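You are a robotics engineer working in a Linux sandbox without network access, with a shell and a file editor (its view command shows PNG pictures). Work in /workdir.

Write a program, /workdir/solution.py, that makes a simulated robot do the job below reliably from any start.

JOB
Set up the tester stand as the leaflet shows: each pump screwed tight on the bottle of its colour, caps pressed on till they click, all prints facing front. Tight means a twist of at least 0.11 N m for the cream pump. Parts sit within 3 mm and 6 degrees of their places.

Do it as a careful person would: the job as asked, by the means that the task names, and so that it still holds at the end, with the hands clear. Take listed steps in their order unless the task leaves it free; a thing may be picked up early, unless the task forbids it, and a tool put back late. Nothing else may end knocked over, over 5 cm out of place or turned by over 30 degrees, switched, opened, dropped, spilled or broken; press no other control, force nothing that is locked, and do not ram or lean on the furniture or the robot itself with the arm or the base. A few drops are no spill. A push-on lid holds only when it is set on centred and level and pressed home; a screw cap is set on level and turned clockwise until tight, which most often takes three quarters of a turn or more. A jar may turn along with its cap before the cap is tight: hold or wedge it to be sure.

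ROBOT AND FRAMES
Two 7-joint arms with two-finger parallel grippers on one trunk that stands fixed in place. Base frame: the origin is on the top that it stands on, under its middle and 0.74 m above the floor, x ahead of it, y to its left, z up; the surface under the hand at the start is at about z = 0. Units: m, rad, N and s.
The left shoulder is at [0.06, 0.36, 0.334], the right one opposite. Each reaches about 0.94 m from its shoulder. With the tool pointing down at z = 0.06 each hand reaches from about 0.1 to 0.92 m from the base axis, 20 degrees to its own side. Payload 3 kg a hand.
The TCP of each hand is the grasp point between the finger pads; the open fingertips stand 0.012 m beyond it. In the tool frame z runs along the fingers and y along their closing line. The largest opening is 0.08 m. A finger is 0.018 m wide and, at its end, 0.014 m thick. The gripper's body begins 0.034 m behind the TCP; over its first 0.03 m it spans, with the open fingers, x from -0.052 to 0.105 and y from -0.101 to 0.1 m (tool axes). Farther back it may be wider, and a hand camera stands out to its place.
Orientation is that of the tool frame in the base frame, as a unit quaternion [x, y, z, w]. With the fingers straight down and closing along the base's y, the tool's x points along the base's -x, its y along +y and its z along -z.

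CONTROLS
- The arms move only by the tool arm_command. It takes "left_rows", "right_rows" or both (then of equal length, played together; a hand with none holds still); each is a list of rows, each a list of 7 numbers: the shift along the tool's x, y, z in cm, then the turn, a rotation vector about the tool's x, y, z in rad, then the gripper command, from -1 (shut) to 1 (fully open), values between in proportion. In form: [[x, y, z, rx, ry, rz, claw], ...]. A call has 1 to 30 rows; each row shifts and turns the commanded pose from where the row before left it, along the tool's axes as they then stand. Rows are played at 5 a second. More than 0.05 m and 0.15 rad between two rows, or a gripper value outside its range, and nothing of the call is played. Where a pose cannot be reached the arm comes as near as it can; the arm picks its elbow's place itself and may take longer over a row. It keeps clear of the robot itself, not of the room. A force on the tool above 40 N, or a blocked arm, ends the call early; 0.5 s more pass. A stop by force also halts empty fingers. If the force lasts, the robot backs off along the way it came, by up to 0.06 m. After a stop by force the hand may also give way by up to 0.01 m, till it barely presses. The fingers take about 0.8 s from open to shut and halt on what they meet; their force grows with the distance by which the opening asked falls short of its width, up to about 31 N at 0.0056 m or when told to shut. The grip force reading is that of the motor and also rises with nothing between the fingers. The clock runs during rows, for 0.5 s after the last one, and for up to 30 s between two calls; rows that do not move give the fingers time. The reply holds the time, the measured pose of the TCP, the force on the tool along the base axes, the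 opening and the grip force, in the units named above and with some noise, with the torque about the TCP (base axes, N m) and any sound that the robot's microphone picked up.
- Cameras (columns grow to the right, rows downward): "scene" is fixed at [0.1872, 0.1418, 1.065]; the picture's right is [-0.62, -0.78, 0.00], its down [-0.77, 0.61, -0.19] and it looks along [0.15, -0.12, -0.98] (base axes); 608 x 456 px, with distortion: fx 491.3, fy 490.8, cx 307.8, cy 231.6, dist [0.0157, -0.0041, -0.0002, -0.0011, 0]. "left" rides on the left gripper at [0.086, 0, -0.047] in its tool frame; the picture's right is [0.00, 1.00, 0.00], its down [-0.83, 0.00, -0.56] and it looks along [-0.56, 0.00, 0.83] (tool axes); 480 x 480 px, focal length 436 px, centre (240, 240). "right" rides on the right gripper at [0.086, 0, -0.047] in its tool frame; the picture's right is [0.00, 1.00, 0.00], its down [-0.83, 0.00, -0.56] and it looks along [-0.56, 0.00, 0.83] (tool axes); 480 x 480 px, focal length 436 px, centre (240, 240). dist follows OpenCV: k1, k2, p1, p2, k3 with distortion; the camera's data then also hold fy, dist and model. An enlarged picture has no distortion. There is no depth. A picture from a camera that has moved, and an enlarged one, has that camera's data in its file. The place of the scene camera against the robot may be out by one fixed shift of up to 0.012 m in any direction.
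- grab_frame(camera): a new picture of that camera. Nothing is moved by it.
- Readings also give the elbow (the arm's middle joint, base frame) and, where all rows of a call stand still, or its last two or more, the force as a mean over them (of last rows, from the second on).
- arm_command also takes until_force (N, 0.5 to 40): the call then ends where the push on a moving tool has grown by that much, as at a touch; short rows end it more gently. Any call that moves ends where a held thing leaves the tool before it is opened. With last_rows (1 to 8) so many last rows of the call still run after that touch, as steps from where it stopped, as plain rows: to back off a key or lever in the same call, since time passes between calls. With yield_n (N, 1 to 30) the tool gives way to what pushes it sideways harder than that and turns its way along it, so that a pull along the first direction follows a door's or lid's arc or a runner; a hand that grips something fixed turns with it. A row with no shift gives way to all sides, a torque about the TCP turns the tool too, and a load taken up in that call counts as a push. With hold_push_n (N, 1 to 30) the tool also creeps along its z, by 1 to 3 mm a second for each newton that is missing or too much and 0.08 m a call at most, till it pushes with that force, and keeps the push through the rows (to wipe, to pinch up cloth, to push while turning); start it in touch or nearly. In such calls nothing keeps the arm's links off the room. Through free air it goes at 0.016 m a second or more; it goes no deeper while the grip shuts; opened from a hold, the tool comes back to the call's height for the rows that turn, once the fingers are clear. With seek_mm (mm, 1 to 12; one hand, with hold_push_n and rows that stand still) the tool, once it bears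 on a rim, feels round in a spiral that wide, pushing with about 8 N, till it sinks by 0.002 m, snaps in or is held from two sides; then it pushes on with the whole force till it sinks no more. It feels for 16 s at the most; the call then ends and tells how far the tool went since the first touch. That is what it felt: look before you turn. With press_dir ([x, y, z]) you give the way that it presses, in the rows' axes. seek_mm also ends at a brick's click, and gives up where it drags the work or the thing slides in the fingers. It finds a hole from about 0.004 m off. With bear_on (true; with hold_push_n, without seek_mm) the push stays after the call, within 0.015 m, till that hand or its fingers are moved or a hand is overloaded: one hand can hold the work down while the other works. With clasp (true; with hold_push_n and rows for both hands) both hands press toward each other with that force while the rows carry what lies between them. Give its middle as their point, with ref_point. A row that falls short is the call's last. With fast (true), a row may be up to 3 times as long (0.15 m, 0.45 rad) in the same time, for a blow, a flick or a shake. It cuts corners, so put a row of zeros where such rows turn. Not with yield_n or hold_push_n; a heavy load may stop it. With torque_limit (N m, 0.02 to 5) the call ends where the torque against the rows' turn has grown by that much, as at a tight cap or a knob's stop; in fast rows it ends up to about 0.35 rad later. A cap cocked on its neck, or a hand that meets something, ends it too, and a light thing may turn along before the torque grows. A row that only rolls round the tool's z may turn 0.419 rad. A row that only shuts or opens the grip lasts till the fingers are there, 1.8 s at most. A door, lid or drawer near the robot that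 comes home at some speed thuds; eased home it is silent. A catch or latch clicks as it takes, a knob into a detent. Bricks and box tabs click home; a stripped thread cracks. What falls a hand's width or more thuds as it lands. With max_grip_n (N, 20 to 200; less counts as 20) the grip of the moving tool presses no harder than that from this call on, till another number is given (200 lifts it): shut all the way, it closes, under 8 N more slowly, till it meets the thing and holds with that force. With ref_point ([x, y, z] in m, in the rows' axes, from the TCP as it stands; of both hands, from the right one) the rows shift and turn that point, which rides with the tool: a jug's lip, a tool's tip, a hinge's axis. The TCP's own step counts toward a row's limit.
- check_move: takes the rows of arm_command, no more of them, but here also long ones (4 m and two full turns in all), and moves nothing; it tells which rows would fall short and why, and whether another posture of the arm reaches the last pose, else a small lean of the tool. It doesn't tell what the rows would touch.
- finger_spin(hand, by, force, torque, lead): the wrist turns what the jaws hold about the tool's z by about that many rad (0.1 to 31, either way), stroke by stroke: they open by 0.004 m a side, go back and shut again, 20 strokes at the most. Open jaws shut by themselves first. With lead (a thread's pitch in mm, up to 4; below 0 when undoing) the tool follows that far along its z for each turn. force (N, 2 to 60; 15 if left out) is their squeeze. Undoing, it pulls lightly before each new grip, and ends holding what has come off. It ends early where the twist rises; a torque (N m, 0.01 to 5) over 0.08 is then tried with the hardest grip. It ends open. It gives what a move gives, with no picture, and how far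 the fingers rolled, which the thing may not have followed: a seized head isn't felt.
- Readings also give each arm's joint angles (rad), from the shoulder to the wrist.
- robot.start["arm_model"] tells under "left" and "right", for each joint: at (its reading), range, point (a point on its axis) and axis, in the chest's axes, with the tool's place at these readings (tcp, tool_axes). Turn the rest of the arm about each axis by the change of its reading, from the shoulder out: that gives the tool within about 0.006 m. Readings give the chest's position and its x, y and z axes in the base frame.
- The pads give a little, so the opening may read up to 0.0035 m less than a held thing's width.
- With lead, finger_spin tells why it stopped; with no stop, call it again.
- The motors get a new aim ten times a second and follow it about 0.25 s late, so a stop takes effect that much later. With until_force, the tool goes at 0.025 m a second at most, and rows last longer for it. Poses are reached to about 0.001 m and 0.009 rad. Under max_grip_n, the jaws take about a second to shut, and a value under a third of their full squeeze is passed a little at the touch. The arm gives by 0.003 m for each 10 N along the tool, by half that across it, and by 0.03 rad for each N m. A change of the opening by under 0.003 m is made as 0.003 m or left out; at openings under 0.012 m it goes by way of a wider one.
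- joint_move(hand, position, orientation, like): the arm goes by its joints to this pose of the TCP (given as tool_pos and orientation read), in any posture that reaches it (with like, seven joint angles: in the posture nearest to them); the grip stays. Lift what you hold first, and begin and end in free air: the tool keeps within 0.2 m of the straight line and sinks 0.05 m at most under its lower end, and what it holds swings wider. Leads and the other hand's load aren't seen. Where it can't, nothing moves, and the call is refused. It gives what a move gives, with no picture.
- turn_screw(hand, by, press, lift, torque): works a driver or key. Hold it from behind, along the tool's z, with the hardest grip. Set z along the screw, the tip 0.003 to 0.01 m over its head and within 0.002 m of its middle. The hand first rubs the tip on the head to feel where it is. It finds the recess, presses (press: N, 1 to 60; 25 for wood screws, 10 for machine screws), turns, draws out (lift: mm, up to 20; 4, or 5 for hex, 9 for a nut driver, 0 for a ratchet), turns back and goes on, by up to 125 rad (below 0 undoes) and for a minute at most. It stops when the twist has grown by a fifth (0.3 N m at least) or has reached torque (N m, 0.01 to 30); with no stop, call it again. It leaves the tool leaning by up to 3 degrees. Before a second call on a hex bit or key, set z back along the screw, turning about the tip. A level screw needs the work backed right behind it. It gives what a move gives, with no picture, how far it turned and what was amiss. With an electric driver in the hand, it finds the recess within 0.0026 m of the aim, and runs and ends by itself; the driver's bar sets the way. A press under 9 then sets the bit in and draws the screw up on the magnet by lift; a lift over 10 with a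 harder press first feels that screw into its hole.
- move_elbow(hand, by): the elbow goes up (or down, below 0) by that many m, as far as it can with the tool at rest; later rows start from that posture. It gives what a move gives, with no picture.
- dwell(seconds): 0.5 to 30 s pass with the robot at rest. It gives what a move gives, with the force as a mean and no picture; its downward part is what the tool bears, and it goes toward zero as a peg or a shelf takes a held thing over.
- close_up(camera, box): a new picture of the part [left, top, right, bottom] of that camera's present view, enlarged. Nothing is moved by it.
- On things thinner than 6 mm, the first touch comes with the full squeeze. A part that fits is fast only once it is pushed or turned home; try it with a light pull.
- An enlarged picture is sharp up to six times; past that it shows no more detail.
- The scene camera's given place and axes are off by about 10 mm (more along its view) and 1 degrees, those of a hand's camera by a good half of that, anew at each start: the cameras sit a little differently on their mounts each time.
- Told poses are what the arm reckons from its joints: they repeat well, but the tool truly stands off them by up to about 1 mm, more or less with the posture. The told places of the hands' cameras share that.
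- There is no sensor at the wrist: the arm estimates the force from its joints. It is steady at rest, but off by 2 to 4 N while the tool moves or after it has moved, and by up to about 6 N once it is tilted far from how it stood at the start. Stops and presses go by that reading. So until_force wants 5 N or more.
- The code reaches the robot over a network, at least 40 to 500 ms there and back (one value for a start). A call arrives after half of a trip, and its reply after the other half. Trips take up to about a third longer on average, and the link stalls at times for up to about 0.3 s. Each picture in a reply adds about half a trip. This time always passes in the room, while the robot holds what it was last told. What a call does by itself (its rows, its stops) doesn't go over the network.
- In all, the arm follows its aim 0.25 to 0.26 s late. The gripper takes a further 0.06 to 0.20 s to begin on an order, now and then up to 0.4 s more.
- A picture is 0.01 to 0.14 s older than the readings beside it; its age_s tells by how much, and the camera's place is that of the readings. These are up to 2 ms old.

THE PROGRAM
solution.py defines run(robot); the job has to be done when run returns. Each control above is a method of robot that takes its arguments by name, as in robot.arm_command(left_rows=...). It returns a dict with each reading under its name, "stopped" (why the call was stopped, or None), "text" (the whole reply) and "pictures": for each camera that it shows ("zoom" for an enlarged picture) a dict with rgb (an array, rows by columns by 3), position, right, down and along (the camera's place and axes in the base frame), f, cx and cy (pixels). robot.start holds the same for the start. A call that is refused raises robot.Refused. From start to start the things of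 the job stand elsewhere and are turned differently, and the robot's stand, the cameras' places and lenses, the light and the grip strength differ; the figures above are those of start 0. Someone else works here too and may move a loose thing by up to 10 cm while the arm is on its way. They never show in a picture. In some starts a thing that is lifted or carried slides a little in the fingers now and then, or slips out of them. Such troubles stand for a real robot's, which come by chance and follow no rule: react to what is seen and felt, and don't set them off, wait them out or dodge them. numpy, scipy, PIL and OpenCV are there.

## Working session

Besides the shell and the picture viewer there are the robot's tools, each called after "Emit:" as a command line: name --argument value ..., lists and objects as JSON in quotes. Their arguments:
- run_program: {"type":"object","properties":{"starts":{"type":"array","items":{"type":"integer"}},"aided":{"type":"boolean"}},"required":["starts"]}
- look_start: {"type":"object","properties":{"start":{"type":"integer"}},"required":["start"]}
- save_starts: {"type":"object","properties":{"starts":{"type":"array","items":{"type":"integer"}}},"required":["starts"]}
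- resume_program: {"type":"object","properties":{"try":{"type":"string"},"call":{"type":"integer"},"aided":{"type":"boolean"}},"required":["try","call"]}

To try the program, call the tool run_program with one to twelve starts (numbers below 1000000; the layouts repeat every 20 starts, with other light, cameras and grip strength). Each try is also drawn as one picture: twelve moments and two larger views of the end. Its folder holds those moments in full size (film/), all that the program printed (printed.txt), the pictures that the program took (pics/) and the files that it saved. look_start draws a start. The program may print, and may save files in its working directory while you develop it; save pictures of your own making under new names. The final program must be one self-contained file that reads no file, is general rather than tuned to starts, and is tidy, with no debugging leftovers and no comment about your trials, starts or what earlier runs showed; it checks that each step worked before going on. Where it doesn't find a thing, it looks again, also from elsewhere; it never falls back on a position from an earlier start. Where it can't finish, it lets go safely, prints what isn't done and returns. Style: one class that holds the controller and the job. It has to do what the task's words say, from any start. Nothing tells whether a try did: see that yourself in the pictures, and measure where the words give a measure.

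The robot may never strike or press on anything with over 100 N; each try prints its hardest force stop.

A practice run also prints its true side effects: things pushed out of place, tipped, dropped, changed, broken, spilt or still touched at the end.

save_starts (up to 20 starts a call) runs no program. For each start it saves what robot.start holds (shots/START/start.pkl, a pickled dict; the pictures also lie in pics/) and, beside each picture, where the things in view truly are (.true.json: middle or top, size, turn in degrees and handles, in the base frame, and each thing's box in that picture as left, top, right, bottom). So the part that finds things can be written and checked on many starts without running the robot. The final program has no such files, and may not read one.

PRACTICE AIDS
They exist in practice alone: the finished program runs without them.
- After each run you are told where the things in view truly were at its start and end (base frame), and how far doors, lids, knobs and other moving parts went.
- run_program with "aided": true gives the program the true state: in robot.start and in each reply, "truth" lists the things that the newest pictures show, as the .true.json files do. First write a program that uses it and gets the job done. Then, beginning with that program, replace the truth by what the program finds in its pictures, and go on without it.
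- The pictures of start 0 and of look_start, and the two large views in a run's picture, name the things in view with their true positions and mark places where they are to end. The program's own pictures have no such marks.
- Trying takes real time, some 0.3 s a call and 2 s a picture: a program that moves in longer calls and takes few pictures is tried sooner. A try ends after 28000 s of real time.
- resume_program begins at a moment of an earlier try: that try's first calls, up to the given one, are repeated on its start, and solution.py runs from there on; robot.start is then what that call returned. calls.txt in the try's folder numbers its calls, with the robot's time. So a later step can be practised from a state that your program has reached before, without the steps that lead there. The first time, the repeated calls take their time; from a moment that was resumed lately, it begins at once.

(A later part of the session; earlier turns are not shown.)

```bash
cd /workdir && cat src/40_job.py
```

```text
    # Finding a thing again

    def middle(self, thing):
        return apply(thing.pose, thing.shape.middle[None])[0]

    def gone(self, thing, views):
        """Whether the pictures show a thing's place without it; if it is there, its pose is refined."""
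        return self.support(thing, views, thing.pose)[1] > 15 and not self.confirm(thing, views)

    def search(self, thing, views=()):
        """Finds a thing that has moved, and whatever moved with it: near its last place, or anywhere."""
        self.lose(thing)
        views, self.floor = list(views), TALLEST if thing.kind == "card" else HIGH - 0.015
        try:
            for leans in () if thing.last_seen is None else ((0, 15), (30, 40), (45, 55)):
                views += self.look_at(thing.last_seen, 0.38, leans=leans)
                if leans[0]:
                    for other in self.things.values():
                        if other.colour and not other.stage and other.pose is not None and self.gone(other, views):
                            self.lose(other)
                    self.take_stock(views)
                    if not self.missing():
                        return
            self.survey()
        finally:
            self.floor = 0.0
        if thing.pose is None:
            raise Setback(f"the {thing.name} was not found")

    def inspect(self, thing):
        """Looks at a thing's faces till it is clear which of them bears its mark."""
        if thing.pose is None:
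            self.search(thing)
        for sides in ((0, 180), (0, -30, 30), (150, 180, 210), (-45, 45), (135, 225)):
            if self.certainty(thing) > 0.8:
                return
            points, normal = MARKS[thing.kind]
            x, y, z = thing.pose[:3, :3] @ normal
            angles = ({"leans": (0, 20)} if abs(z) > 0.7 else
                      {"leans": (50, 35), "headings": np.arctan2(-y, -x) + np.array(sides) * DEGREE})
            views = self.look_at(apply(thing.pose, points).mean(0), 0.2 + thing.shape.size / 2, thing=thing, **angles)
            if self.gone(thing, views):
                self.search(thing, views)
            else:
                self.read_mark(thing, views)

    # Choosing grasps

    @staticmethod
    def grip_width(thing, grasp):
        return np.ptp(thing.shape.boxes[0], axis=0)[abs(grasp[:3, 1]).argmax()]

    @staticmethod
    def across(thing):
        """The level axis of a fallen part along which the fingers can close on it."""
        extent = np.ptp(thing.shape.boxes[0], axis=0)
        return next(axis for axis in (Y, X, UP) if abs(thing.pose[2, :3] @ axis) < 0.72 and extent @ axis < 0.05)

    def grasps(self, thing, goal):
        """Sets of tool poses in a part's frame, with their lean, that take it as it lies and
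        can set it down with the side goal up."""
        kind = HANDLING[thing.kind]
        if upright(thing.pose):
            for lean in kind.pitches:
                higher = tip_depth(lean * DEGREE) - tip_depth(0)
                yield lean, [shift(x * MM - kind.ahead * np.sin(pitch * DEGREE), 0, height * MM + higher)
                             @ pointing(yaw * DEGREE, pitch * DEGREE)
                             for (x, height, yaw), pitch in product(kind.grips, {lean, -lean})]
            return
        across, up, (low, high) = self.across(thing), thing.pose[2, :3], thing.shape.boxes[0]
        up = unit(up - across * (up @ across))
        swing = angle_about(across, up, goal)
        if abs(goal @ across) > 0.5 or abs(swing) > 2.2:
            return
        for lean in (45, 35, 55, 25) if abs(swing) > 0.8 else (0, 20, -20, 35, -35, 50, -50):
            back = about(across, np.copysign(1, swing) * lean * DEGREE) @ up
            point = (low + high) / 2
            for side in {tuple(np.round(up)), tuple(np.round(goal))}:
                half = np.abs(side) @ (high - low) / 2
                lowest = tip_depth(np.arccos(np.clip(back @ side, 0, 1))) + 0.0025 - kind.rests_at * (side[2] > 0)
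                point = point + np.multiply(side, max(half - tip_depth(0), lowest - half))
            yield abs(lean), [frame(point, turn_of(np.column_stack([np.cross(back, line), line, -back])))
                              for line in (across, -across)]

    def rough_grasps(self, thing):
        """Grasps that merely get hold of a thing in an awkward place, the surest first. Each comes
        with the turn that the closing fingers give the thing, and with how far they must open."""
        low, high = thing.shape.boxes[0]
        half, found = (high - low) / 2, []
        for across in np.eye(3)[(abs(thing.pose[2, :3]) < 0.72) & (half < 0.025)]:
            up = unit(thing.pose[2, :3] * (1 - across))
            along = np.eye(3)[(half * (1 - across)).argmax()]
            reach = half @ along - 0.009
            for skew, roll in product((0, -25, 25, -45, 45), (0, -20, 20, -32, 32)):
                twist = spin(z=skew * DEGREE) @ spin(x=roll * DEGREE)
                spare = (half @ across + 0.01 * np.sqrt(1 - twist[1, 1] ** 2)) / twist[1, 1] - half @ across + 0.005
                costs, grasps = [], []
                for pitch, line in product(range(-60, 61, 15), (across, -across)):
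                    back = about(across, pitch * DEGREE) @ up
                    turn = frame(turn=turn_of(np.column_stack([np.cross(back, line), line, -back])))
                    for off, out in product(np.linspace(-reach, reach, int(reach / 0.006) * 2 + 3)[1:-1],
                                            (0.002, 0.007) if thing.shape.round else (0.002, 0.007, 0.013)):
                        costs.append((abs(skew) + abs(roll) + abs(pitch) / 2) / 10 + abs(off) / 0.03 + out / 0.01)
                        grasps.append(shift(*low + half + off * along + out * back) @ turn)
                hand, grasps = self.hand_balls(2 * (half @ across + spare)), np.array(grasps)
                gaps = self.room_gaps(apply(thing.pose @ grasps @ twist, hand[:, :3]), hand[:, 3], floor=0).min(1)
                costs = costs + 500 * np.maximum(0.004 - gaps, 0) + self.random.random(len(gaps))
                found += [(costs[k], grasps[k], grasps[k] @ twist @ inverse(grasps[k]), spare)
                          for k in np.argsort(costs) if gaps[k] > 0.001 and half @ across + spare < OPEN / 2][:12]
        return [choice[1:] for choice in sorted(found, key=lambda choice: choice[0])]

    def carrying_height(self, thing, tool, loaded, over=STRAIGHT):
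        """How far a hand lifts a thing from this tool pose: just till it has room all round,
        so that a fall does little harm. The wide card goes over the other things."""
        heights = (HIGH if thing.kind == "card" else HANDLING[thing.kind].clear) + np.arange(0.01, 0.12, 0.01)
        line = np.array([over(z) @ tool for z in heights])
        gaps = self.room_gaps(apply(line, loaded[:, :3]), loaded[:, 3], [thing]).min(1)
        return heights[np.minimum(gaps, 0.045).argmax()]

    def access(self, arm, thing, pose, grasp, spare, skip=(), taking=False):
        """The best way for an arm to bring a grasp down on a thing in this pose, with the
        fingers so much wider than it; None if there is none. It comes straight down; to take
        the thing, also slanted along the fingers or, into a holder, with a small step."""
        kind, other = HANDLING[thing.kind], self.other(arm)
        opening = self.grip_width(thing, grasp) + 2 * spare
        hand, loaded = self.hand_balls(opening), self.hand_balls(opening, thing, grasp)
        spins = thing.shape.round and abs(pose[2, 2]) > 0.98
        turns = np.array([spin(z=yaw * DEGREE) for yaw in range(0, 360 if spins else 1, 10)])
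        gaps = self.room_gaps(apply(pose @ turns @ grasp, hand[:, :3]), hand[:, 3], [thing, *skip]).min(1)
        bottom, load, ways = apply(pose, thing.shape.corners)[:, 2].min(), loaded[len(hand):], []
        for tier, high in enumerate((max(HIGH - bottom, kind.clear + 0.03), HIGH + 0.035 - bottom, kind.clear)):
            for turn, bent in product(turns[gaps > 0.001], {False, taking}):
                tool = pose @ turn @ grasp
                top = high if tier or taking else min(high, self.carrying_height(thing, tool, loaded))
                over = partial(raised, tool[:3, 2] / min(tool[2, 2], -0.5) if bent and not skip else UP,
                               -0.005 * self.stand.pose[:3, 1] * (bent and bool(skip)))
                line = np.array([over(z) @ tool for z in np.linspace(top, 0, 17)])
                gap, zone = self.hand_gaps(line, hand, [thing, *skip])
                if gap < 0.001 or zone < -0.015 or self.hand_gaps(line[-1:], HAND)[0] < 0.001:
                    continue
                free = self.room_gaps(apply(line, load[:, :3]), load[:, 3], [thing, *skip], within=0.0)
                scrape = (free[-1].min() - free.min()) * taking
                found = scrape < 0.005 and self.best_posture(arm, line[::4], loaded, [thing],
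                                                             None if other.load else self.parking(other))
                if found:
                    cost = (found[0] + 250 * max(0.012 - min(gap, zone), 0) + 3 * (zone < 0) + 1000 * scrape
                            + tier / 2 + bent)
                    ways.append(Record(cost=cost, posture=found[1], spot=pose, turn=turn, over=over, top=top,
                                       opening=opening))
            if ways:
                return min(ways, key=lambda way: way.cost)
        return None

    def way_in(self, thing, seat, base, arm, grasp):
        return self.access(arm, thing, seat, grasp, HANDLING[thing.kind].spare, [] if base is self.stand else [base])

    def plan(self, thing, onward, goal=UP):
        """The arm, the grasp and the way down to a thing, or None. onward gives the way to its
        next place, if any, for an arm and a grasp; there it will have the side goal up."""
        plans, held_by = [], []
        if thing.kind in HOLDERS and upright(thing.pose):
            held_by = [self.things[HOLDERS[thing.kind][0]]]
        for lean, grasps in self.grasps(thing, goal):
            for arm, grasp in product(self.arms.values(), grasps):
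                take = (self.access(arm, thing, thing.pose, grasp, 0.011, held_by, taking=True)
                        or self.access(arm, thing, thing.pose, grasp, 0.004, held_by, taking=True))
                give = take and (onward(arm, grasp) if onward else take)
                if give:
                    cost = (take.cost + give.cost + 0.5 * abs(take.posture - give.posture) @ LEVERS
                            + (abs(grasp[0, 3]) + grasp[2, 3] * (thing.kind == "block")) / 0.04
                            + 0.6 * (arm is not self.active) + lean / 12 * upright(thing.pose))
                    plans.append((cost, arm, grasp, take))
            if plans and min(plan[0] for plan in plans) < 5.5 + lean / 8:
                break
        return min(plans, key=lambda plan: plan[0])[1:] if plans else None

    def rough_plan(self, thing, onward):
        """As plan, for a thing that none of the usual grasps reaches."""
        for grasp, turn, spare in self.rough_grasps(thing):
            ways = [(arm, self.access(arm, thing, thing.pose @ turn, grasp, spare, taking=True))
                    for arm in self.arms.values()]
            for arm, way in sorted((found for found in ways if found[1]), key=lambda found: found[1].cost):
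                if onward(arm, grasp):
                    way.turn = turn @ way.turn
                    return arm, grasp, way
        return None

    # Taking and setting down

    def take(self, thing, arm, grasp, way):
        """Picks a thing up, after looking at it from above and from close by."""
        self.take_turn(arm, way.posture)
        self.set_fingers(arm, way.opening)
        views = []
        near = apply(thing.pose, thing.shape.corners)[:, 2].max() - (thing.pose @ grasp)[2, 3] + 0.025
        for height in (way.top, min(near, way.top)):
            if views:
                self.glide(arm, way.over(height) @ thing.pose @ way.turn @ grasp)
            views.append(self.snapshot(arm.hand))
            if self.gone(thing, views[-1:]) or self.gone(thing, views):
                self.lose(thing)
                raise Setback(f"the {thing.name} is no longer where it was seen")
        self.settle(arm, way.over(height) @ thing.pose @ way.turn @ grasp)
        arm.origin, way.spot, self.clicked = way, thing.pose, False
        self.grip(arm, thing, thing.pose @ way.turn, grasp)
        self.lift(arm, way)

    def grip(self, arm, thing, pose, grasp):
        """Goes down round a thing and closes the fingers on it."""
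        if self.blocked(arm, pose @ grasp):
            self.lose(thing)
            arm.shunned.append(arm.origin.posture)
            raise Setback(f"the fingers met something on their way to the {thing.name}")
        self.settle(arm, pose @ grasp)
        for _ in range(2):
            self.set_fingers(arm, 0.0)
            if -0.0037 < self.width(arm) - self.grip_width(thing, grasp) < 0.002:
                break
        else:
            self.lose(thing)
            raise Setback(f"the fingers did not close on the {thing.name}")
        off = inverse(self.tool(arm)) @ pose @ grasp
        arm.load, arm.grasp = thing, grasp @ shift(-off[0, 3], 0, -off[2, 3])
        arm.held_width, arm.firm_grasp = self.width(arm), arm.grasp

    def lift(self, arm, way):
        start = self.tool(arm)
        if self.blocked(arm, way.over(0.03) @ start, force=15):
            thing, arm.load = arm.load, None
            self.lose(thing)
            raise Setback(f"the {thing.name} is stuck")
        height = self.carrying_height(arm.load, start, self.carried_by(arm), way.over)
        self.glide(arm, way.over(min(height, way.top)) @ start)

    def side_view(self, arm):
        """A list with the other hand's picture of the held part; empty if it cannot see it."""
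        other, thing = self.other(arm), arm.load
        if self.active is other:
            return [self.snapshot(other.hand)]
        angles = np.array((0, 20, -20, 40, -40) if thing.kind == "card" else (35, -35, 55, -55)) * DEGREE
        across = np.arctan2(*self.tool(arm)[1::-1, 1])
        return self.look_at(thing.pose[:3, 3], 0.22 + thing.shape.size / 2, [other], leans=(65, 50), thing=thing,
                            headings=across + np.append(angles, angles + np.pi))

    def measure_slide(self, arm, views):
        """Finds how the held part lies in the fingers; a small slide is likelier than a large one."""
        thing, tool, fits = arm.load, self.tool(arm), []
        reaches = (-0.003, -0.002, 0, 0) if thing.kind == "card" else (0.005, 0.003, -0.002, -0.001, 0, 0)
        for aside, down, turn in product((0, -0.005, 0.005), (0, 0.005), np.array((0, -0.008, 0.008)) / thing.shape.size):
            pose = shift(z=-down) @ tool @ frame(aside * X, turn * Y) @ inverse(arm.firm_grasp)
            pose = self.fit(thing, views, pose, IN_HAND, reaches, tool)
            slide = inverse(tool) @ pose @ arm.firm_grasp
            merit = np.mean([self.merit(thing, [view], pose) for view in views])
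            fits.append((merit - length(slide[:3, 3]) / 0.07 - length(turn_of(slide)) / 2, pose))
        score, pose = max(fits, key=lambda fit: fit[0])
        if score < 0.25:
            raise Setback(f"the {thing.name} cannot be made out in the fingers")
        arm.grasp = arm.firm_grasp = inverse(pose) @ tool

    def measure_load(self, arm, base):
        """Measures the held part, and tells where this arm's camera sees the thing under it.
        That camera shows a slide but hardly its extent, and the card only edge-on: then the
        other hand looks from the side."""
        thing, tool, views = arm.load, self.tool(arm), [self.snapshot(arm.hand)]
        seen, firm = self.refit(base, views), tool @ inverse(arm.firm_grasp)
        pose = self.fit(thing, views, firm, LEVEL, (0.004, 0.002, -0.002, -0.0015, -0.001, 0, 0))
        slide = (pose - firm)[:3, 3] @ tool[:3, :3]
        if (thing.kind != "card" and length(slide * [1, 0.5, 1]) < 0.0016
                and self.snugness(thing, views, pose, 0.0005) > 0.5):
            arm.grasp = inverse(pose) @ tool
        else:
            for view in self.side_view(arm):
                view.error = inverse(self.eye(view)) @ seen @ inverse(self.refit(base, [view])) @ self.eye(view)
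                views.append(view)
            self.measure_slide(arm, views)
        thing.pose = self.tool(arm) @ inverse(arm.grasp)
        return seen

    def hover(self, arm, seat, base):
        """Brings the held part down to just over its seat, measuring on the way. Gives the
        way taken and the seat as this arm has to aim at it."""
        thing = arm.load
        for _ in range(4):
            way, planned = self.way_in(thing, seat, base, arm, arm.grasp), arm.grasp
            if not way:
                raise NoWay(f"the {thing.name} cannot be set in as it lies in the fingers")
            self.take_turn(arm, way.posture)
            target = seat @ way.turn
            for height in (way.top, HANDLING[thing.kind].hover):
                self.glide(arm, shift(z=height) @ target @ arm.grasp, 0.012)
                seen = self.measure_load(arm, base) @ inverse(base.pose) @ seat
                target = shift(*(seen - seat)[:3, 3]) @ seat @ way.turn
                slide = inverse(planned) @ arm.grasp
                if length(slide[:3, 3]) > 0.004 or length(turn_of(slide)) > 0.05:
                    self.rise(arm, way.top - height)
                    break
            else:
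                self.settle(arm, shift(z=height) @ target @ arm.grasp, inverse(arm.grasp)[:3, 3])
                return way, target
        raise Setback(f"the {thing.name} keeps sliding in the fingers")

    def set_in(self, arm, seat, base):
        """Lowers the held part till it rests in its seat; it feels its way if it meets a rim."""
        thing, rests_at = arm.load, HANDLING[arm.load.kind].rests_at
        way, target = self.hover(arm, seat, base)
        self.glide(arm, shift(z=HANDLING[thing.kind].aim) @ target @ arm.grasp, 0.002, touch=8)
        if thing.pose[2, 3] - seat[2, 3] - rests_at > 0.002:
            self.play(arm, [np.zeros(6)] * 3, hold_push_n=8, seek_mm=4, press_dir=(-self.tool(arm)[2, :3]).tolist())
        short = thing.pose[2, 3] - seat[2, 3] - rests_at
        if short > 0.0025:
            raise Setback(f"the {thing.name} stopped {short / MM:.0f} mm short of its seat")
        return way

    def let_go(self, arm, way):
        """Opens the fingers and rises; gives pictures of the part from close by and from above."""
        arm.load, views, start = None, [], self.tool(arm)
        self.set_fingers(arm, way.opening)
        self.play(arm, [np.zeros(6)] * 2)
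        for height in (0.04, way.top):
            self.glide(arm, way.over(height) @ start)
            views.append(self.snapshot(arm.hand))
        return views

    def set_down(self, arm, way):
        """Sets the held part on a spot, where it has to be looked for afresh."""
        thing, tool = arm.load, way.spot @ way.turn @ arm.grasp
        self.take_turn(arm, way.posture)
        self.glide(arm, way.over(0.03) @ tool, 0.012, touch=8 if thing.kind in HOLDERS else None)
        self.glide(arm, shift(z=-0.002) @ tool, 0.003, touch=6)
        self.let_go(arm, way)
        self.lose(thing)

    # Moving a part that cannot go straight to its seat

    @contextmanager
    def imagining(self, poses):
        """Lets the planner see things, given by name, in other poses."""
        before = {name: self.things[name].pose for name in poses}
        try:
            for name, pose in poses.items():
                self.things[name].pose = pose
            yield
        finally:
            for name, pose in before.items():
                self.things[name].pose = pose

    def free_room(self, thing, poses):
        """How far a thing in each of these poses is from other things, the robot's bases and
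        the ends of the table."""
        room = self.room_gaps(apply(poses, thing.shape.corners), 0.0, [thing], within=0.1).min(1)
        places = apply(poses, thing.shape.middle[None])[:, 0] * [1, 1, 0]
        for base, radius in ((0, 0.14), *((arm.base, 0.17) for arm in self.arms.values())):
            room = np.minimum(room, (length(places - base) - radius) * 0.7)
        x, y, _ = apply(inverse(self.stand.pose), places).T
        return np.minimum.reduce([room, 0.66 - abs(x), y + 0.38, 0.22 - y])

    def free_spots(self, thing, rest):
        """Frames on the table before the stand with room for a thing that lies so, the roomiest first."""
        yaws = (0,) if thing.shape.round and abs(rest[2, 2]) > 0.98 else range(0, 360, 45)
        spots = self.stand.pose @ np.array([frame((x, y, 0), yaw * DEGREE * UP) for x, y, yaw in product(
            np.arange(-0.55, 0.56, 0.05), np.arange(-0.33, 0.13, 0.05), yaws)])
        room = self.free_room(thing, spots @ rest)
        detour = sum(length(spots[:, :3, 3] - other.pose[:3, 3]) for other in (thing, self.stand))
        order = np.argsort(0.04 * detour - room + 0.01 * self.random.random(len(room)))
        return spots[order[room[order] > 0.012]]

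    def quarter_turns(self, thing):
        """The sides of a fallen part to turn upward next. A cap may be let go short of that, and tip."""
        if upright(thing.pose):
            return []
        up = upper_side(thing.pose)
        side = np.cross(self.across(thing), up)
        sides = [UP] if abs(side[2]) > 0.5 else [side, -side]
        if thing.kind == "cap":
            sides += [unit(side + 0.36 * up) for side in sides]
        return [] if thing.kind == "pump" else sides

    def plan_move(self, thing, goal, onward, later, rough):
        """A plan to set a thing down with the side goal up, on a spot from which it can go on
        once the things in later stand as given there; with the way down to that spot."""
        rest = resting(thing.shape, goal)
        spots = self.free_spots(thing, rest)

        @cache
        def leads_on(index):
            with self.imagining({**later, thing.name: spots[index] @ resting(thing.shape, np.round(goal))}):
                return bool(any(self.plan(thing, None, side) for side in self.quarter_turns(thing))
                            or self.plan(thing, onward))

        def way_down(arm, grasp):
            best = None
            for index in np.flatnonzero(length(spots[:, :3, 3] - arm.base) < 0.7)[:100]:
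                way = self.access(arm, thing, spots[index] @ rest, grasp, 0.008)
                if way and (not best or way.cost < best.cost - 1) and leads_on(index):
                    best = way
                if best and best.cost < 4:
                    break
            return best

        plan = self.plan(thing, way_down, goal) or (rough and self.rough_plan(thing, way_down))
        return plan and (*plan, way_down(*plan[:2]))

    def drag_ways(self, thing):
        """Level shifts that take a thing past all others to more room, the best first."""
        low, high = thing.shape.boxes[0]
        body = apply(thing.pose, (low + high) / 2 + 0.42 * (high - low) * np.array(
            list(product(np.linspace(-1, 1, 5), repeat=3))))
        body = body[self.room_gaps(body, 0.0, [thing]) > 0] + 0.002 * UP
        ways = np.concatenate([circle(far, 0, 24) for far in (40, 80, 130, 190, 260)])
        gains = self.free_room(thing, np.array([shift(*way) for way in ways]) @ thing.pose)
        gains -= self.free_room(thing, thing.pose[None])
        return [ways[index] for index in np.argsort(0.15 * length(ways) - gains) if gains[index] > 0.005
                and self.room_gaps(body + np.linspace(0, ways[index], 60)[:, None], 0.0, [thing]).min() > 0]

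    def plan_drag(self, thing):
        """The arm, its posture and the tool's poses to drag a thing by its top: over it, on it,
        at the way's end and over that. None if there is no such way."""
        low, high = thing.shape.boxes[0]
        half, hand, starts = (high - low) / 2, self.hand_balls(0.0), []
        along = np.where(half == half.max(), half - 0.014, 0)
        for part, yaw, pitch in product((0, 1, -1), range(0, 360, 15), range(-60, 61, 15)):
            top = apply(thing.pose, (low + half + part * along)[None])[0]
            top[2] += (half / (abs(thing.pose[2, :3]) + 1e-9)).min()
            touch = shift(*top) @ touching(yaw * DEGREE, pitch * DEGREE)
            for rise in (UP, touch[:3, 2] / touch[2, 2]):
                over = shift(*rise * max(HIGH - top[2], 0.04)) @ touch
                gap = min(self.hand_gaps(np.linspace(over, touch, 9), hand, [thing]))
                if gap > 0.002:
                    starts.append((abs(pitch) / 15 + abs(part) + 300 * max(0.012 - gap, 0), over, touch))
                    break
        for way in self.drag_ways(thing)[:30]:
            plans = []
            for cost, over, touch in sorted(starts, key=lambda start: start[0]):
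                poses = [over, touch, shift(*way) @ touch, shift(*way + (over - touch)[2, 3] * UP) @ touch]
                if len(plans) < 6 and min(self.hand_gaps(np.linspace(poses[1:3], poses[2:], 12).reshape(-1, 4, 4),
                                                         hand, [thing])) > 0.002:
                    line = np.linspace(poses[:-1], poses[1:], 3, endpoint=False, axis=1).reshape(-1, 4, 4)
                    for arm in self.arms.values():
                        found = self.best_posture(arm, line, hand, [thing], self.parking(self.other(arm)))
                        plans += [(found[0] + cost, arm, found[1], poses)] if found else []
            if plans:
                return min(plans, key=lambda plan: plan[0])[1:]
        return None

    def drag(self, thing, arm, posture, poses):
        """Presses lightly on a thing with shut fingers and draws it along."""
        over, touch, end, away = poses
        self.take_turn(arm, posture)
        self.set_fingers(arm, 0.0)
        self.lose(thing)
        self.glide(arm, shift(*unit((over - touch)[:3, 3]) * 0.012) @ touch, 0.005, touch=6)
        if self.glide(arm, shift(z=-0.006) @ touch, 0.0005, touch=6):
            arm.above, thing.last_seen = None, thing.last_seen + (end - touch)[:3, 3] / 2
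            end[2, 3] = self.tool(arm)[2, 3]
            press = [np.append(-0.0005 * touch[2, :3], np.zeros(3))] * 5
            try:
                self.play(arm, press + self.steps_to(arm, end, 0.005), until_force=25)
            finally:
                self.rise(arm, away[2, 3] - self.tool(arm)[2, 3])
        else:
            self.glide(arm, over)

    def relocate(self, thing, onward, later):
        """Turns a thing toward upright, or else carries or drags it to a better spot."""
        loose, same = thing.kind not in HOLDERS or not upright(thing.pose), upper_side(thing.pose)
        for goal in (*self.quarter_turns(thing), same) if loose else ():
            plan = self.plan_move(thing, goal, onward, later, rough=goal is same)
            if plan:
                arm, grasp, way, way_down = plan
                self.take(thing, arm, grasp, way)
                return self.set_down(arm, way_down)
        plan = loose and self.plan_drag(thing)
        if not plan:
            self.lose(thing)
            raise NoWay(f"no arm can move the {thing.name}")
        return self.drag(thing, *plan)

    def fetch(self, thing, onward):
        """Picks a thing up so that it can go to its seat; gives the arm that holds it."""
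        for _ in range(5):
            self.inspect(thing)
            plan = self.certainty(thing) > 0.2 and self.plan(thing, onward)
            if plan:
                self.take(thing, *plan)
                return plan[0]
            self.relocate(thing, onward, {})
        raise Setback(f"the {thing.name} does not come to lie as it is needed")
```

```bash
cd /workdir && cat src/50_steps.py src/90_run.py; cat dev.py r_full.py r_drag.py mkres.py
```

```text
    # The steps of the leaflet

    @staticmethod
    def first_rest(thing):
        """Where a part comes to rest in its seat, before it is screwed or pressed home."""
        return thing.seat @ shift(z=HANDLING[thing.kind].rests_at)

    @staticmethod
    def in_place(thing, pose, tilt=1.8):
        if thing.seat is None or pose is None:
            return False
        off = inverse(thing.seat) @ pose
        return (length(off[:2, 3]) < 0.004 and -0.003 < off[2, 3] < HANDLING[thing.kind].rests_at + 0.003
                and tilt_of(off) < tilt * DEGREE and (thing.shape.round or abs(yaw_of(off)) < 5 * DEGREE))

    def check_seat(self, thing, views, seat):
        """Sees that a part that was let go stands upright where it should."""
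        thing.pose = seat
        if thing.kind == "card":
            seen = self.refit(self.stand, views) @ inverse(self.stand.pose)
            pose = self.refined(thing, views, seen @ seat)
        else:
            seen, pose = np.eye(4), self.refit(thing, views, (0.002, 0.002, 1e-6, 1e-6, 1e-6, 0.03))
        thing.pose = inverse(seen) @ pose
        coloured = thing.kind == "pump" or self.credit(thing, views, pose) > 0.2  # a pump has its bottle's colour
        if self.snugness(thing, views, pose, EDGE_ERROR) < 0.62 or not coloured:
            self.lose(thing)
        if not self.in_place(thing, thing.pose):
            thing.stage = 0
            raise Setback(f"the {thing.name} does not sit in its place")
        thing.pose = seat

    def straighten(self, card):
        """Rights a card that leans in its slot, by shutting the fingers on its top."""
        with self.imagining({card.name: card.seat}):
            plan = self.plan(card, None)
        if not plan:
            raise NoWay("no hand can right the card")
        arm, grasp, way = plan
        self.take_turn(arm, way.posture)
        self.set_fingers(arm, way.opening)
        seen = self.refit(self.stand, [self.snapshot(arm.hand)]) @ inverse(self.stand.pose)
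        arm.origin, way.opening = way, self.grip_width(card, grasp) + 2 * HANDLING["card"].spare
        self.glide(arm, way.over(0.035) @ seen @ card.seat @ grasp)
        self.grip(arm, card, seen @ card.seat, grasp)
        self.check_seat(card, self.let_go(arm, way), card.seat)

    def install(self, thing, base, entry=np.eye(4)):
        """Brings a part to its seat on a base, which it enters in the pose entry."""
        arm = next((arm for arm in self.arms.values() if arm.load is thing), None)
        if not arm:
            self.inspect(thing)
            if self.in_place(thing, thing.pose):
                return
            if thing.kind == "card" and self.in_place(thing, thing.pose, tilt=5):
                self.straighten(thing)
                return
            arm = self.fetch(thing, partial(self.way_in, thing, thing.seat @ entry, base))
        views = self.let_go(arm, self.set_in(arm, thing.seat @ entry, base))
        self.check_seat(thing, views, self.first_rest(thing))

    def plan_press(self, cap):
        """The arm, the tool's pose and the way that put the shut fingers' lowest edge on a cap."""
        for lean in (0, 15, 30, 45):
            plans = []
            for arm, pitch in product(self.arms.values(), {lean, -lean}):
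                touch = shift(z=cap.shape.boxes[0, 1, 2]) @ touching(0, pitch * DEGREE)
                way = self.access(arm, cap, cap.pose, touch, -self.grip_width(cap, touch) / 2)
                if way:
                    plans.append((way.cost + 1.5 * (arm is not self.active), arm, cap.pose @ way.turn @ touch, way))
            if plans:
                return min(plans, key=lambda plan: plan[0])[1:]
        raise NoWay("no hand can press the cap")

    def press_home(self, cap):
        """Presses a cap down with shut fingers, a little at a time, till it clicks."""
        if not self.clicked:
            arm, touch, way = self.plan_press(cap)
            self.take_turn(arm, way.posture)
            self.set_fingers(arm, 0.0)
            self.glide(arm, shift(z=0.015) @ touch)
            self.settle(arm, shift(z=0.015) @ touch)
            self.glide(arm, shift(z=0.002) @ touch, 0.005, touch=8)
            for _ in range(22):
                if self.clicked or self.readings[f"{arm.hand}_contact_force"][2] > 35:
                    break
                self.play(arm, [np.append(-0.001 * touch[2, :3], np.zeros(3))])
            self.glide(arm, shift(z=way.top) @ touch)
        if not self.clicked:
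            self.lose(cap)
            raise Setback("a cap did not click")
        cap.pose = cap.seat

    def plan_strokes(self, pump):
        """The arm, its posture over a pump, and the arc through which the hand can turn there."""
        grip, step = pump.seat @ shift(z=HANDLING["pump"].grips[0][1] * MM), 10 * DEGREE
        bottle, hand = self.things[f"{pump.colour} bottle"], self.hand_balls(ROUND_COLLAR)
        poses = np.array([shift(*grip[:3, 3]) @ pointing(-index * step) for index in range(36)])
        heights = np.array([shift(z=z) for z in (0, 0.03, 0.06)])
        gaps = np.array([min(self.hand_gaps(heights @ pose, hand, [pump, bottle])) for pose in poses])
        plans = []
        for arm, first in product(self.arms.values(), range(0, 36, 2)):
            free = np.cumprod(np.roll(gaps, -first) > 0.004).sum()
            arc, sense = min(STROKE, (free - 2) * step), -np.sign(arm.base[1])

            def lack(postures):
                end = postures[:, 6] + sense * arc
                return 20 * np.maximum(np.maximum(arm.limits[6, 0] - end, end - arm.limits[6, 1]) + 0.45, 0)

            line = [shift(z=z) @ poses[first] for z in (0.08, 0.04, 0)]
            found = arc > 0.3 and self.best_posture(arm, line, hand, [], self.parking(self.other(arm)), lack)
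            if found:
                plans.append((found[0] + 8 / arc + 0.6 * (arm is not self.active), arm, found[1], line[-1], arc))
        if not plans:
            raise NoWay(f"no hand can turn the {pump.name}")
        return min(plans, key=lambda plan: plan[0])[1:]

    def tighten(self, pump):
        """Screws a pump down stroke by stroke, till the twist rises."""
        arm, posture, lowest, arc = self.plan_strokes(pump)
        self.take_turn(arm, posture)
        self.set_fingers(arm, ROUND_COLLAR)
        lowest[:2, 3] = self.refit(pump, [self.snapshot(arm.hand)])[:2, 3]
        above, lead = pump.pose[2, 3] - pump.seat[2, 3], PITCH_OF_THREAD * MM / (2 * np.pi)
        if self.blocked(arm, shift(z=above) @ lowest):
            self.lose(pump)
            raise Setback(f"the fingers met something on their way to the {pump.name}")
        for _ in range(int(24 / arc)):
            self.settle(arm, shift(z=max(above, arc * lead)) @ lowest)
            reply = self.call("finger_spin", hand=arm.hand, by=arc, force=20, torque=TWIST, lead=PITCH_OF_THREAD)
            above = max(above - reply["fingers rolled"] * lead, 0)
            pump.pose = pump.seat @ shift(z=above)
            tight = "torque" in (reply["stopped"] or "")
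            self.set_fingers(arm, ROUND_COLLAR)
            if tight:
                break
            back = turn_of(inverse(self.tool(arm)) @ lowest)[2]
            self.play(arm, [np.array([0, 0, 0, 0, 0, back / 7])] * 7)
        self.check_seat(pump, self.let_go(arm, Record(opening=ROUND_COLLAR, top=0.08, over=STRAIGHT)), pump.seat)
        if not tight:
            raise Setback(f"the {pump.name} does not come tight")

    def prepare(self, stand):
        """Finds the stand, calibrates the hands' cameras on it and surveys the table."""
        self.find_stand()
        arms = sorted(self.arms.values(), key=lambda arm: -length(arm.base - stand.pose[:3, 3]))
        self.survey([view for arm in arms for view in self.calibrate(arm)])
        self.floor = 0.0

    def free_block(self, stand):
        """Moves the price block now if the filled stand would leave no way to fetch it."""
        block = self.things["block"]
        onward = partial(self.way_in, block, block.seat @ BLOCK_LEAN, stand)
        later = {name: thing.seat for name, thing in self.things.items() if thing.kind in ("bottle", "pump", "cap")}
        for _ in range(4):
            self.inspect(block)
            with self.imagining(later):
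                if self.certainty(block) > 0.2 and upright(block.pose) and self.plan(block, onward):
                    return
            try:
                self.relocate(block, onward, later)
            except NoWay:
                return

    def review(self):
        """Looks at the finished stand from the front; names the parts that do not look right."""
        views = self.look_at(self.stand.pose[:3, 3] + 0.08 * UP, 0.4, leans=(55, 45), thing=self.stand,
                             headings=yaw_of(self.stand.pose) + np.array((90, 70, 110, 50, 130)) * DEGREE)
        return [f"the {thing.name} as the leaflet shows it" for thing in self.things.values() for view in views
                if thing.kind in MARKS and (self.snugness(thing, views, thing.seat, MM) < 0.4
                                            or self.mark_shows(thing, view, thing.seat) < -0.35)]

    def steps(self):
        """The leaflet's steps: what each achieves, for which thing, the stage that the thing
        has then reached, and how."""
        things = self.things

        def step(aim, name, stage, action, *details):
            return Record(aim=aim, thing=things[name], stage=stage, tries=0,
                          action=partial(action, things[name], *details))

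        steps = [step("a survey of the table", "stand", 1, self.prepare),
                 step("a clear way to the price block", "stand", 2, self.free_block)]
        steps += [step(f"the {colour} bottle in its socket", f"{colour} bottle", 1, self.install, self.stand)
                  for colour in COLOURS]
        for colour in COLOURS:
            pump = f"{colour} pump"
            steps += [step(f"the {pump} on its bottle", pump, 1, self.install, things[f"{colour} bottle"]),
                      step(f"the {pump} screwed tight", pump, 2, self.tighten)]
        for number, colour in enumerate(COLOURS, 1):
            steps += [step(f"a cap on the {colour} pump", f"cap {number}", 1, self.install, things[f"{colour} pump"]),
                      step(f"the {colour} pump's cap pressed home", f"cap {number}", 2, self.press_home)]
        return steps + [step("the price block in its slot", "block", 1, self.install, self.stand, BLOCK_LEAN),
                        step("the card in its slot", "card", 1, self.install, self.stand)]

    # Keeping going

    def back_out(self):
        """Takes each hand back up the way it came; an empty one opens a little first."""
        for arm in self.arms.values():
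            if arm.above is not None and length((arm.above - self.tool(arm))[:3, 3]) > 0.01:
                if not arm.load:
                    self.set_fingers(arm, max(arm.opening, self.width(arm) + 0.008))
                self.glide(arm, arm.above, 0.012)

    def put_back(self, keep=None):
        """Returns what the hands hold to where it was taken, but for the thing to keep."""
        for arm in self.arms.values():
            if arm.load and arm.load is not keep:
                self.set_down(arm, arm.origin)

    def attempt(self, step):
        """Tries a step once. A part that has failed to go in is taken afresh every other time."""
        step.tries += 1
        try:
            self.put_back(step.thing if step.tries % 2 == 0 else None)
            step.action()
            step.thing.stage = step.stage
        except (Setback, self.robot.Refused) as setback:
            print(f"Setback: {setback}.")
            with suppress(Setback, self.robot.Refused):
                self.back_out()

    def withdraw(self):
        """Frees the hands and takes them away from the work."""
        with suppress(Setback, self.robot.Refused):
            self.put_back()
        for arm in self.arms.values():
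            with suppress(Setback, self.robot.Refused):
                if arm.load:
                    self.glide(arm, shift(z=-self.tool(arm)[2, 3]) @ self.tool(arm), 0.005, touch=6)
                    self.let_go(arm, Record(opening=self.width(arm) + 0.016, top=HIGH, over=STRAIGHT))
                if self.stand.stage:
                    self.travel(arm, self.parking(arm))

    def work(self):
        """Does the job, and tells what is left undone."""
        steps = self.steps()
        while (undone := [step for step in steps if step.thing.stage < step.stage]) and undone[0].tries < TRIES:
            self.attempt(undone[0])
        faults = [step.aim for step in undone]
        with suppress(Setback, self.robot.Refused):
            faults = faults or self.review()
        self.withdraw()
        return faults


def run(robot):
    undone = TesterStandJob(robot).work()
    print(f"Not done: {'; '.join(undone)}." if undone else "The tester stand is set up.")


import pickle, time, traceback, sys
np.set_printoptions(precision=4, suppress=True, linewidth=170)
TRUE_NAME = {"bottle": "hand cream bottle", "pump": "cream pump", "cap": "dust cap", "block": "price block",
             "card": "poster card", "rack": "pump rack", "rest": "card rest"}
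TRUE_MID = {"bottle": .0475, "pump": -.01, "cap": .0145, "block": .013, "card": .09, "rack": .037, "rest": .016}
class Dev(TesterStandJob):
    def __init__(self, robot):
        super().__init__(robot); self.log = []; self.calls = []; self.n = 0; self.truth = []; self.t0 = time.time(); self.cpu = time.process_time()
    def say(self, *a):
        print(f"[{self.n} {self.readings['time']:.0f}s]", *a); self.note(*a)
    def note(self, *a):
        print(f"[{self.n} {self.readings['time']:.0f}s p{len(self.log)}]", *a, file=open("notes.txt", "a"))
    def back_out(self):
        self.note("SETBACK", sys.exc_info()[1]); super().back_out()
    def call(self, control, **k):
        try:
            return super().call(control, **k)
        except self.robot.Refused as e:
            self.calls.append(dict(n=self.n, control=control, hand=k.get("hand"), by="REFUSED", k=k, before=self.posture(self.arms[k.get("hand", "left")]), p=len(self.log), state=self.state(), reply={a: b for a, b in self.readings.items() if a not in ("pictures", "truth", "text", "arm_model")}))
            self.note("REFUSED", control, str(e)[:200]); raise
    def heard_reply(self, control, k, reply):
        self.n += 1; self.reply = reply
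        hand = k.get("hand") or next((h for h in HANDS if f"{h}_rows" in k), None)
        if hand and "time" in reply:
            by = "<".join(f.name for f in traceback.extract_stack()[::-1] if f.name not in ("heard_reply", "f", "call", "play"))[:45]
            self.calls.append(dict(n=self.n, control=control, hand=hand, by=by, k=k, before=self.posture(self.arms[hand]), p=len(self.log), reply={a: b for a, b in reply.items() if a not in ("pictures", "truth", "text")}))
            print(self.n, f"{reply['time']:.0f}s p{len(self.log)}", hand[0], control[:5], by, reply[f"{hand}_tool_pos"], "F", reply[f"{hand}_contact_force"], "w", reply[f"{hand}_gripper_width"], (reply["stopped"] or "")[:90], reply.get("heard") or "", file=open("moves.txt", "a"))
        if reply.get("stopped") and not ("until_force" in k and "as much as was asked" in reply["stopped"]):
            (self.note if control == "finger_spin" or "seek_mm" in k else self.say)("STOP", control, reply["stopped"][:130])
        if "seek_mm" in k: self.note("SEEK", reply["stopped"], {a: b for a, b in reply.items() if not a.startswith(("left", "right", "chest")) and a not in ("pictures", "truth", "text", "stopped")})
        if reply.get("heard"): (self.note if reply["heard"] == "snap" else self.say)("heard", reply["heard"])
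        if control == "grab_frame": self.truth = reply.get("truth") or []
    def snapshot(self, camera):
        v = super().snapshot(camera); pic = self.reply["pictures"][camera]
        self.log.append(dict(n=self.n, cam=camera, by=sys._getframe(1).f_code.co_name + "<" + sys._getframe(2).f_code.co_name,
            pic={**pic, "rgb": cv2.imencode(".png", np.asarray(pic["rgb"]))[1].tobytes()}, truth=self.truth,
            readings={k: x for k, x in self.readings.items() if k not in ("pictures", "text", "truth", "arm_model")}, state=self.state()))
        v.truth = self.truth
        return v
    def measure_load(self, arm, base):
        firm = arm.firm_grasp; th = arm.load
        seen = super().measure_load(arm, base); d = inverse(firm) @ arm.grasp
        self.note("   load", len(self.log) - 1, th.name, "SLID" if firm is not arm.firm_grasp else "", (d[:3, 3] / MM).round(1), (turn_of(d) / DEGREE).round(1), self.err(th), "base", ((seen - base.pose)[:2, 3] / MM).round(1))
        return seen
    def attempt(self, step):
        super().attempt(step); th = step.thing
        if th.stage >= step.stage: self.note("done", step.aim, self.active and self.active.hand, self.err(th), [t.name for t in self.missing()] or "")
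    def locate(self, thing, views):
        ok = super().locate(thing, views)
        if thing.last_seen is not None: self.note("   locate", thing.name, ok and (f"up {thing.pose[2, :3].round(2)} merit {self.merit(thing, views, thing.pose):.2f}", self.err(thing)))
        return ok
    def take(self, thing, arm, grasp, way):
        self.note("   take", thing.name, arm.hand, "up", thing.pose[2, :3].round(2), "grasp", (grasp[:3, 3] / MM).round(), grasp[:3, 2].round(2), f"cost {way.cost:.1f} top {way.top:.3f} votes", thing.votes.round(1))
        super().take(thing, arm, grasp, way)
    def set_down(self, arm, way):
        self.say("   set_down", arm.load.name, way.spot[:3, 3], way.spot[2, :3].round(2)); super().set_down(arm, way)
    def state(self):
        return dict(mount=dict(self.mount), table=dict(self.table_colour),
                    things={k: (t.pose, t.stage, None if t.votes is None else t.votes.copy(), t.last_seen) for k, t in self.things.items()},
                    arms={h: (a.load and a.load.name, a.grasp, a.opening) for h, a in self.arms.items()})
    def err(self, thing, truth=None):
        c = [t for t in (self.truth if truth is None else truth) if t["name"] == TRUE_NAME.get(thing.kind)]
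        if not c or thing.pose is None: return ""
        mid = (thing.pose @ shift(z=TRUE_MID[thing.kind]))[:3, 3]
        t = min(c, key=lambda t: length(mid - t["centre"]))
        dy = (yaw_of(thing.pose) / DEGREE - t["yaw"] + 180) % 360 - 180
        return f"err {np.round((mid - t['centre']) / MM, 1)}" + (f" yaw {dy:.1f}" if thing.kind in ("bottle", "block", "card", "rack", "rest") else "") + f" tilt {tilt_of(thing.pose) / DEGREE:.1f}/{t['tilt']}"
    def save(self):
        pickle.dump(dict(log=self.log, calls=self.calls, end=self.state(), start={k: v for k, v in self.robot.start.items() if k != "pictures"} | {"pictures": {"scene": {"position": self.robot.start["pictures"]["scene"]["position"]}}}), open("log.pkl", "wb"))
        self.say(f"real {time.time() - self.t0:.0f}s cpu {time.process_time() - self.cpu:.0f}s pictures {len(self.log)}")
class Spy:
    def __init__(self, robot): self.r = robot; self.start = robot.start; self.Refused = robot.Refused; self.job = None
    def __getattr__(self, name):
        def f(**k):
            reply = getattr(self.r, name)(**k); self.job.heard_reply(name, k, reply); return reply
        return f
def make(robot, cls=Dev):
    spy = Spy(robot); spy.job = cls(spy); return spy.job
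def run(robot):
    j = make(robot)
    try:
        j.say("LEFT", j.work())
    except Exception:
        traceback.print_exc(file=sys.stdout)
    finally:
        j.save()
def run(robot):
    j = revive(robot)
    def truth(name):
        j.snapshot(arm.hand); print([(t["centre"], t["yaw"], t["tilt"]) for t in j.truth if t["name"] == name and length(np.array(t["centre"]) - top) < .15], j.readings[f"{arm.hand}_contact_force"], j.tool(arm)[:3, 3])
    try:
        th = j.things["pink bottle"]; top = j.middle(th) * [1, 1, 0] + 0.044 * UP; plans = []
        for arm, yaw, pitch in product(j.arms.values(), range(0, 360, 15), (0, 15, -15, 30, -30)):
            pose = shift(*top) @ pointing(yaw * DEGREE, pitch * DEGREE) @ shift(-0.007 * np.sign(pitch), 0, -tip_depth(0))
            line = np.array([shift(z=z) @ pose for z in np.linspace(0.15, 0, 9)])
            gap = j.hand_gaps(line, j.hand_balls(0), [th])[0]
            f = gap > 0.003 and j.best_posture(arm, line[::2], j.hand_balls(0), [th], j.parking(j.other(arm)))
            if f: plans.append((f[0] + abs(pitch) / 10, arm, f[1], pose, pitch, gap))
        _, arm, q, pose, pitch, gap = min(plans, key=lambda p: p[0]); print(arm.hand, pitch, gap)
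        j.take_turn(arm, q); j.set_fingers(arm, 0.0); j.glide(arm, shift(z=0.02) @ pose); truth("hand cream bottle")
        j.glide(arm, shift(z=-0.004) @ pose, 0.002, touch=6); truth("hand cream bottle")
        way = -j.things["rest"].pose[:3, 1] * np.sign(j.things["rest"].pose[:3, 1] @ (j.things["rest"].pose[:3, 3] - top))
        for k in range(3):
            R = j.tool(arm)[:3, :3]
            r = j.play(arm, [np.append(way @ R * 0.005, np.zeros(3))] * 5, hold_push_n=6, press_dir=(-R[2]).tolist()); print(r["stopped"]); truth("hand cream bottle")
        j.rise(arm, 0.08); truth("hand cream bottle")
    except Exception:
        traceback.print_exc(file=sys.stdout)
# mkres.py RUN PICINDEX|end tail.py : builds solution.py with the job's state at that picture baked in
import pickle,sys,base64,zlib,subprocess
run,i,tail=sys.argv[1:4]
d=pickle.load(open(f'runs/{run}/log.pkl','rb')); st=d['end'] if i=='end' else d['log'][int(i)]['state']
start={k:v for k,v in d['start'].items() if k not in('truth','text')}
blob=base64.b64encode(zlib.compress(pickle.dumps((start,st)))).decode()
open('res_tmp.py','w').write(f'''
def revive(robot):
    import base64, zlib
    start, st = pickle.loads(zlib.decompress(base64.b64decode("{blob}")))
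    spy = Spy(robot); spy.start = start; j = spy.job = Dev(spy)
    j.mount = dict(st['mount']); j.table_colour = dict(st['table'])
    for k, (p, stage, votes, seen) in st['things'].items():
        t = j.things[k]; t.pose, t.stage, t.votes, t.last_seen = p, stage, votes, seen
    j.furnish(); j.floor = 0.0
    j.call("dwell", seconds=0.5)
    for h, (l, g, o) in st['arms'].items():
        a = j.arms[h]; a.load, a.grasp, a.opening, a.firm_grasp, a.held_width = j.things[l] if l else None, g, o, g, j.width(a)
    return j
''')
subprocess.run(['./build.sh','dev.py','res_tmp.py',tail])
```

```bash
cd /workdir && cp -r src src_034 && cat t92.py && sed -n 425,450p runs/034_start2114/calls.txt | cut -c1-200; grep -n "^43[0-9] \|^44[0-9] \|^45[0-9] " runs/034_start2114/moves.txt | cut -c1-220
```

```text
from ld import *
for f in sorted(glob.glob('runs/0[123]*/log.pkl')):
    d=pickle.load(open(f,'rb'))
    if not isinstance(d,dict) or 'calls' not in d: continue
    C=[c for c in d['calls'] if c['by']!='REFUSED']; out=[]
    for k,c in enumerate(C):
        if c['by'].startswith('set_fingers<let_go<install'):
            h=c['hand']; name,g,_=d['log'][c['p']-1]['state']['arms'][h]
            if not name or 'cap' not in name: continue
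            a,b=C[k-1]['reply'],C[k+1]['reply']; dp=length(np.subtract(b[h+'_tool_pos'],a[h+'_tool_pos']))/MM; dF=length(np.subtract(b[h+'_contact_force'],a[h+'_contact_force']))
            m=max(i for i in range(k) if C[i]['by'].startswith('set_fingers<grip'))
            out.append(f"{np.arccos(-g[2,2])/DEGREE:.0f}°w{C[m]['reply'][h+'_gripper_width']/MM:.1f},{a[h+'_gripper_width']/MM:.1f}"+(f" d{dp:.1f}F{dF:.0f}" if dp>.8 or dF>3 else '')); gf=a[h+'_grasp_force']
    if out: print(f.split('/')[1],f'{gf:.0f}N',' | '.join(out))
425 1107.5 s arm_command
426 1107.8 s grab_frame
427 1109.6 s arm_command
428 1110.0 s grab_frame
429 1119.7 s joint_move
430 1121.0 s arm_command
431 1121.3 s grab_frame
432 1123.7 s arm_command
433 1124.1 s grab_frame
434 1125.6 s arm_command
435 1126.8 s arm_command
436 1128.0 s arm_command
437 1130.4 s arm_command
438 1132.2 s arm_command
439 1134.6 s arm_command
440 1136.5 s arm_command
441 1140.7 s joint_move
442 1143.3 s joint_move
443 1144.7 s arm_command
444 1145.0 s grab_frame
445 1147.5 s arm_command
446 1147.8 s grab_frame
447 1149.4 s arm_command
448 1150.6 s arm_command
449 1151.8 s arm_command
450 1155.9 s arm_command
345:430 1121s p85 l arm_c set_fingers<take<take<fetch<install<attempt<a [0.3403, -0.1896, 0.1551] F [-0.4, 0.9, -1.2] w 0.049  
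346:432 1124s p86 l arm_c glide<take<take<fetch<install<attempt<attempt [0.3419, -0.1907, 0.0533] F [-1.5, 0.7, -0.9] w 0.049  
347:434 1126s p87 l arm_c glide<settle<take<take<fetch<install<attempt< [0.3413, -0.1911, 0.0546] F [-0.1, -0.1, -1.8] w 0.049  
348:435 1127s p87 l arm_c glide<settle<take<take<fetch<install<attempt< [0.3411, -0.1911, 0.0535] F [0.1, 0.1, -1.6] w 0.049  
349:436 1128s p87 l arm_c glide<settle<take<take<fetch<install<attempt< [0.3422, -0.1901, 0.0545] F [0.8, 0.7, -0.6] w 0.049  
350:437 1130s p87 l arm_c glide<blocked<grip<take<take<fetch<install<at [0.342, -0.1912, 0.0199] F [-0.3, 0.4, -1.0] w 0.049  
351:438 1132s p87 l arm_c set_fingers<grip<take<take<fetch<install<atte [0.3415, -0.1914, 0.0201] F [-0.2, 0.8, -0.7] w 0.0266  
352:439 1135s p87 l arm_c glide<blocked<lift<take<take<fetch<install<at [0.3414, -0.1908, 0.0502] F [-1.0, 0.8, -1.6] w 0.0266  
353:440 1136s p87 l arm_c glide<lift<take<take<fetch<install<attempt<at [0.3426, -0.1917, 0.1303] F [-0.7, 1.6, -2.5] w 0.0266  
354:441 1141s p87 l joint swing<travel<take_turn<hover<set_in<install<a [0.3483, -0.1234, 0.1853] F [-0.3, 0.7, -0.6] w 0.0266  
355:442 1143s p87 l joint swing<travel<take_turn<hover<set_in<install<a [0.3592, 0.0848, 0.2108] F [-0.3, 0.3, -0.5] w 0.0266  
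356:443 1145s p87 l arm_c glide<hover<set_in<install<attempt<attempt<wo [0.3592, 0.0848, 0.2109] F [0.0, 0.1, -1.0] w 0.0266  
357:445 1148s p88 l arm_c glide<hover<set_in<install<attempt<attempt<wo [0.3605, 0.0854, 0.1611] F [-0.1, 1.4, -1.9] w 0.0262  
358:447 1149s p89 l arm_c glide<settle<hover<set_in<install<attempt<att [0.3605, 0.0855, 0.1612] F [-0.6, 1.0, -2.0] w 0.0262  
359:448 1151s p89 l arm_c glide<settle<hover<set_in<install<attempt<att [0.3596, 0.0843, 0.1611] F [-0.9, 1.7, -1.4] w 0.0262  
360:449 1152s p89 l arm_c glide<settle<hover<set_in<install<attempt<att [0.3596, 0.085, 0.1611] F [-0.8, 1.5, -1.1] w 0.0262  
361:450 1156s p89 l arm_c glide<set_in<install<attempt<attempt<work<run [0.3601, 0.0846, 0.1329] F [-0.7, 0.7, 0.6] w 0.0262  
362:451 1157s p89 l arm_c set_fingers<let_go<install<attempt<attempt<wo [0.3601, 0.0846, 0.1328] F [-0.6, 0.6, -0.3] w 0.0616  
363:452 1158s p89 l arm_c let_go<install<attempt<attempt<work<run<<modu [0.3601, 0.0846, 0.1329] F [-0.7, 0.6, -0.3] w 0.0616  
364:453 1160s p89 l arm_c glide<let_go<install<attempt<attempt<work<run [0.3594, 0.085, 0.1725] F [-1.2, 0.6, -2.3] w 0.0616  
365:455 1162s p90 l arm_c glide<let_go<install<attempt<attempt<work<run [0.3606, 0.0844, 0.2131] F [-1.6, -0.1, -1.1] w 0.0616  
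366:457 1166s p91 l joint swing<travel<take_turn<press_home<attempt<att [0.3593, 0.0843, 0.2337] F [-0.3, 0.1, -2.0] w 0.0616  
367:458 1168s p91 l arm_c set_fingers<press_home<attempt<attempt<work<r [0.3594, 0.0842, 0.2336] F [-0.3, 0.2, -1.9] w 0.0  
368:459 1170s p91 l arm_c glide<press_home<attempt<attempt<work<run<<mo [0.3595, 0.0864, 0.1685] F [-0.7, 1.2, 0.3] w 0.0  
```

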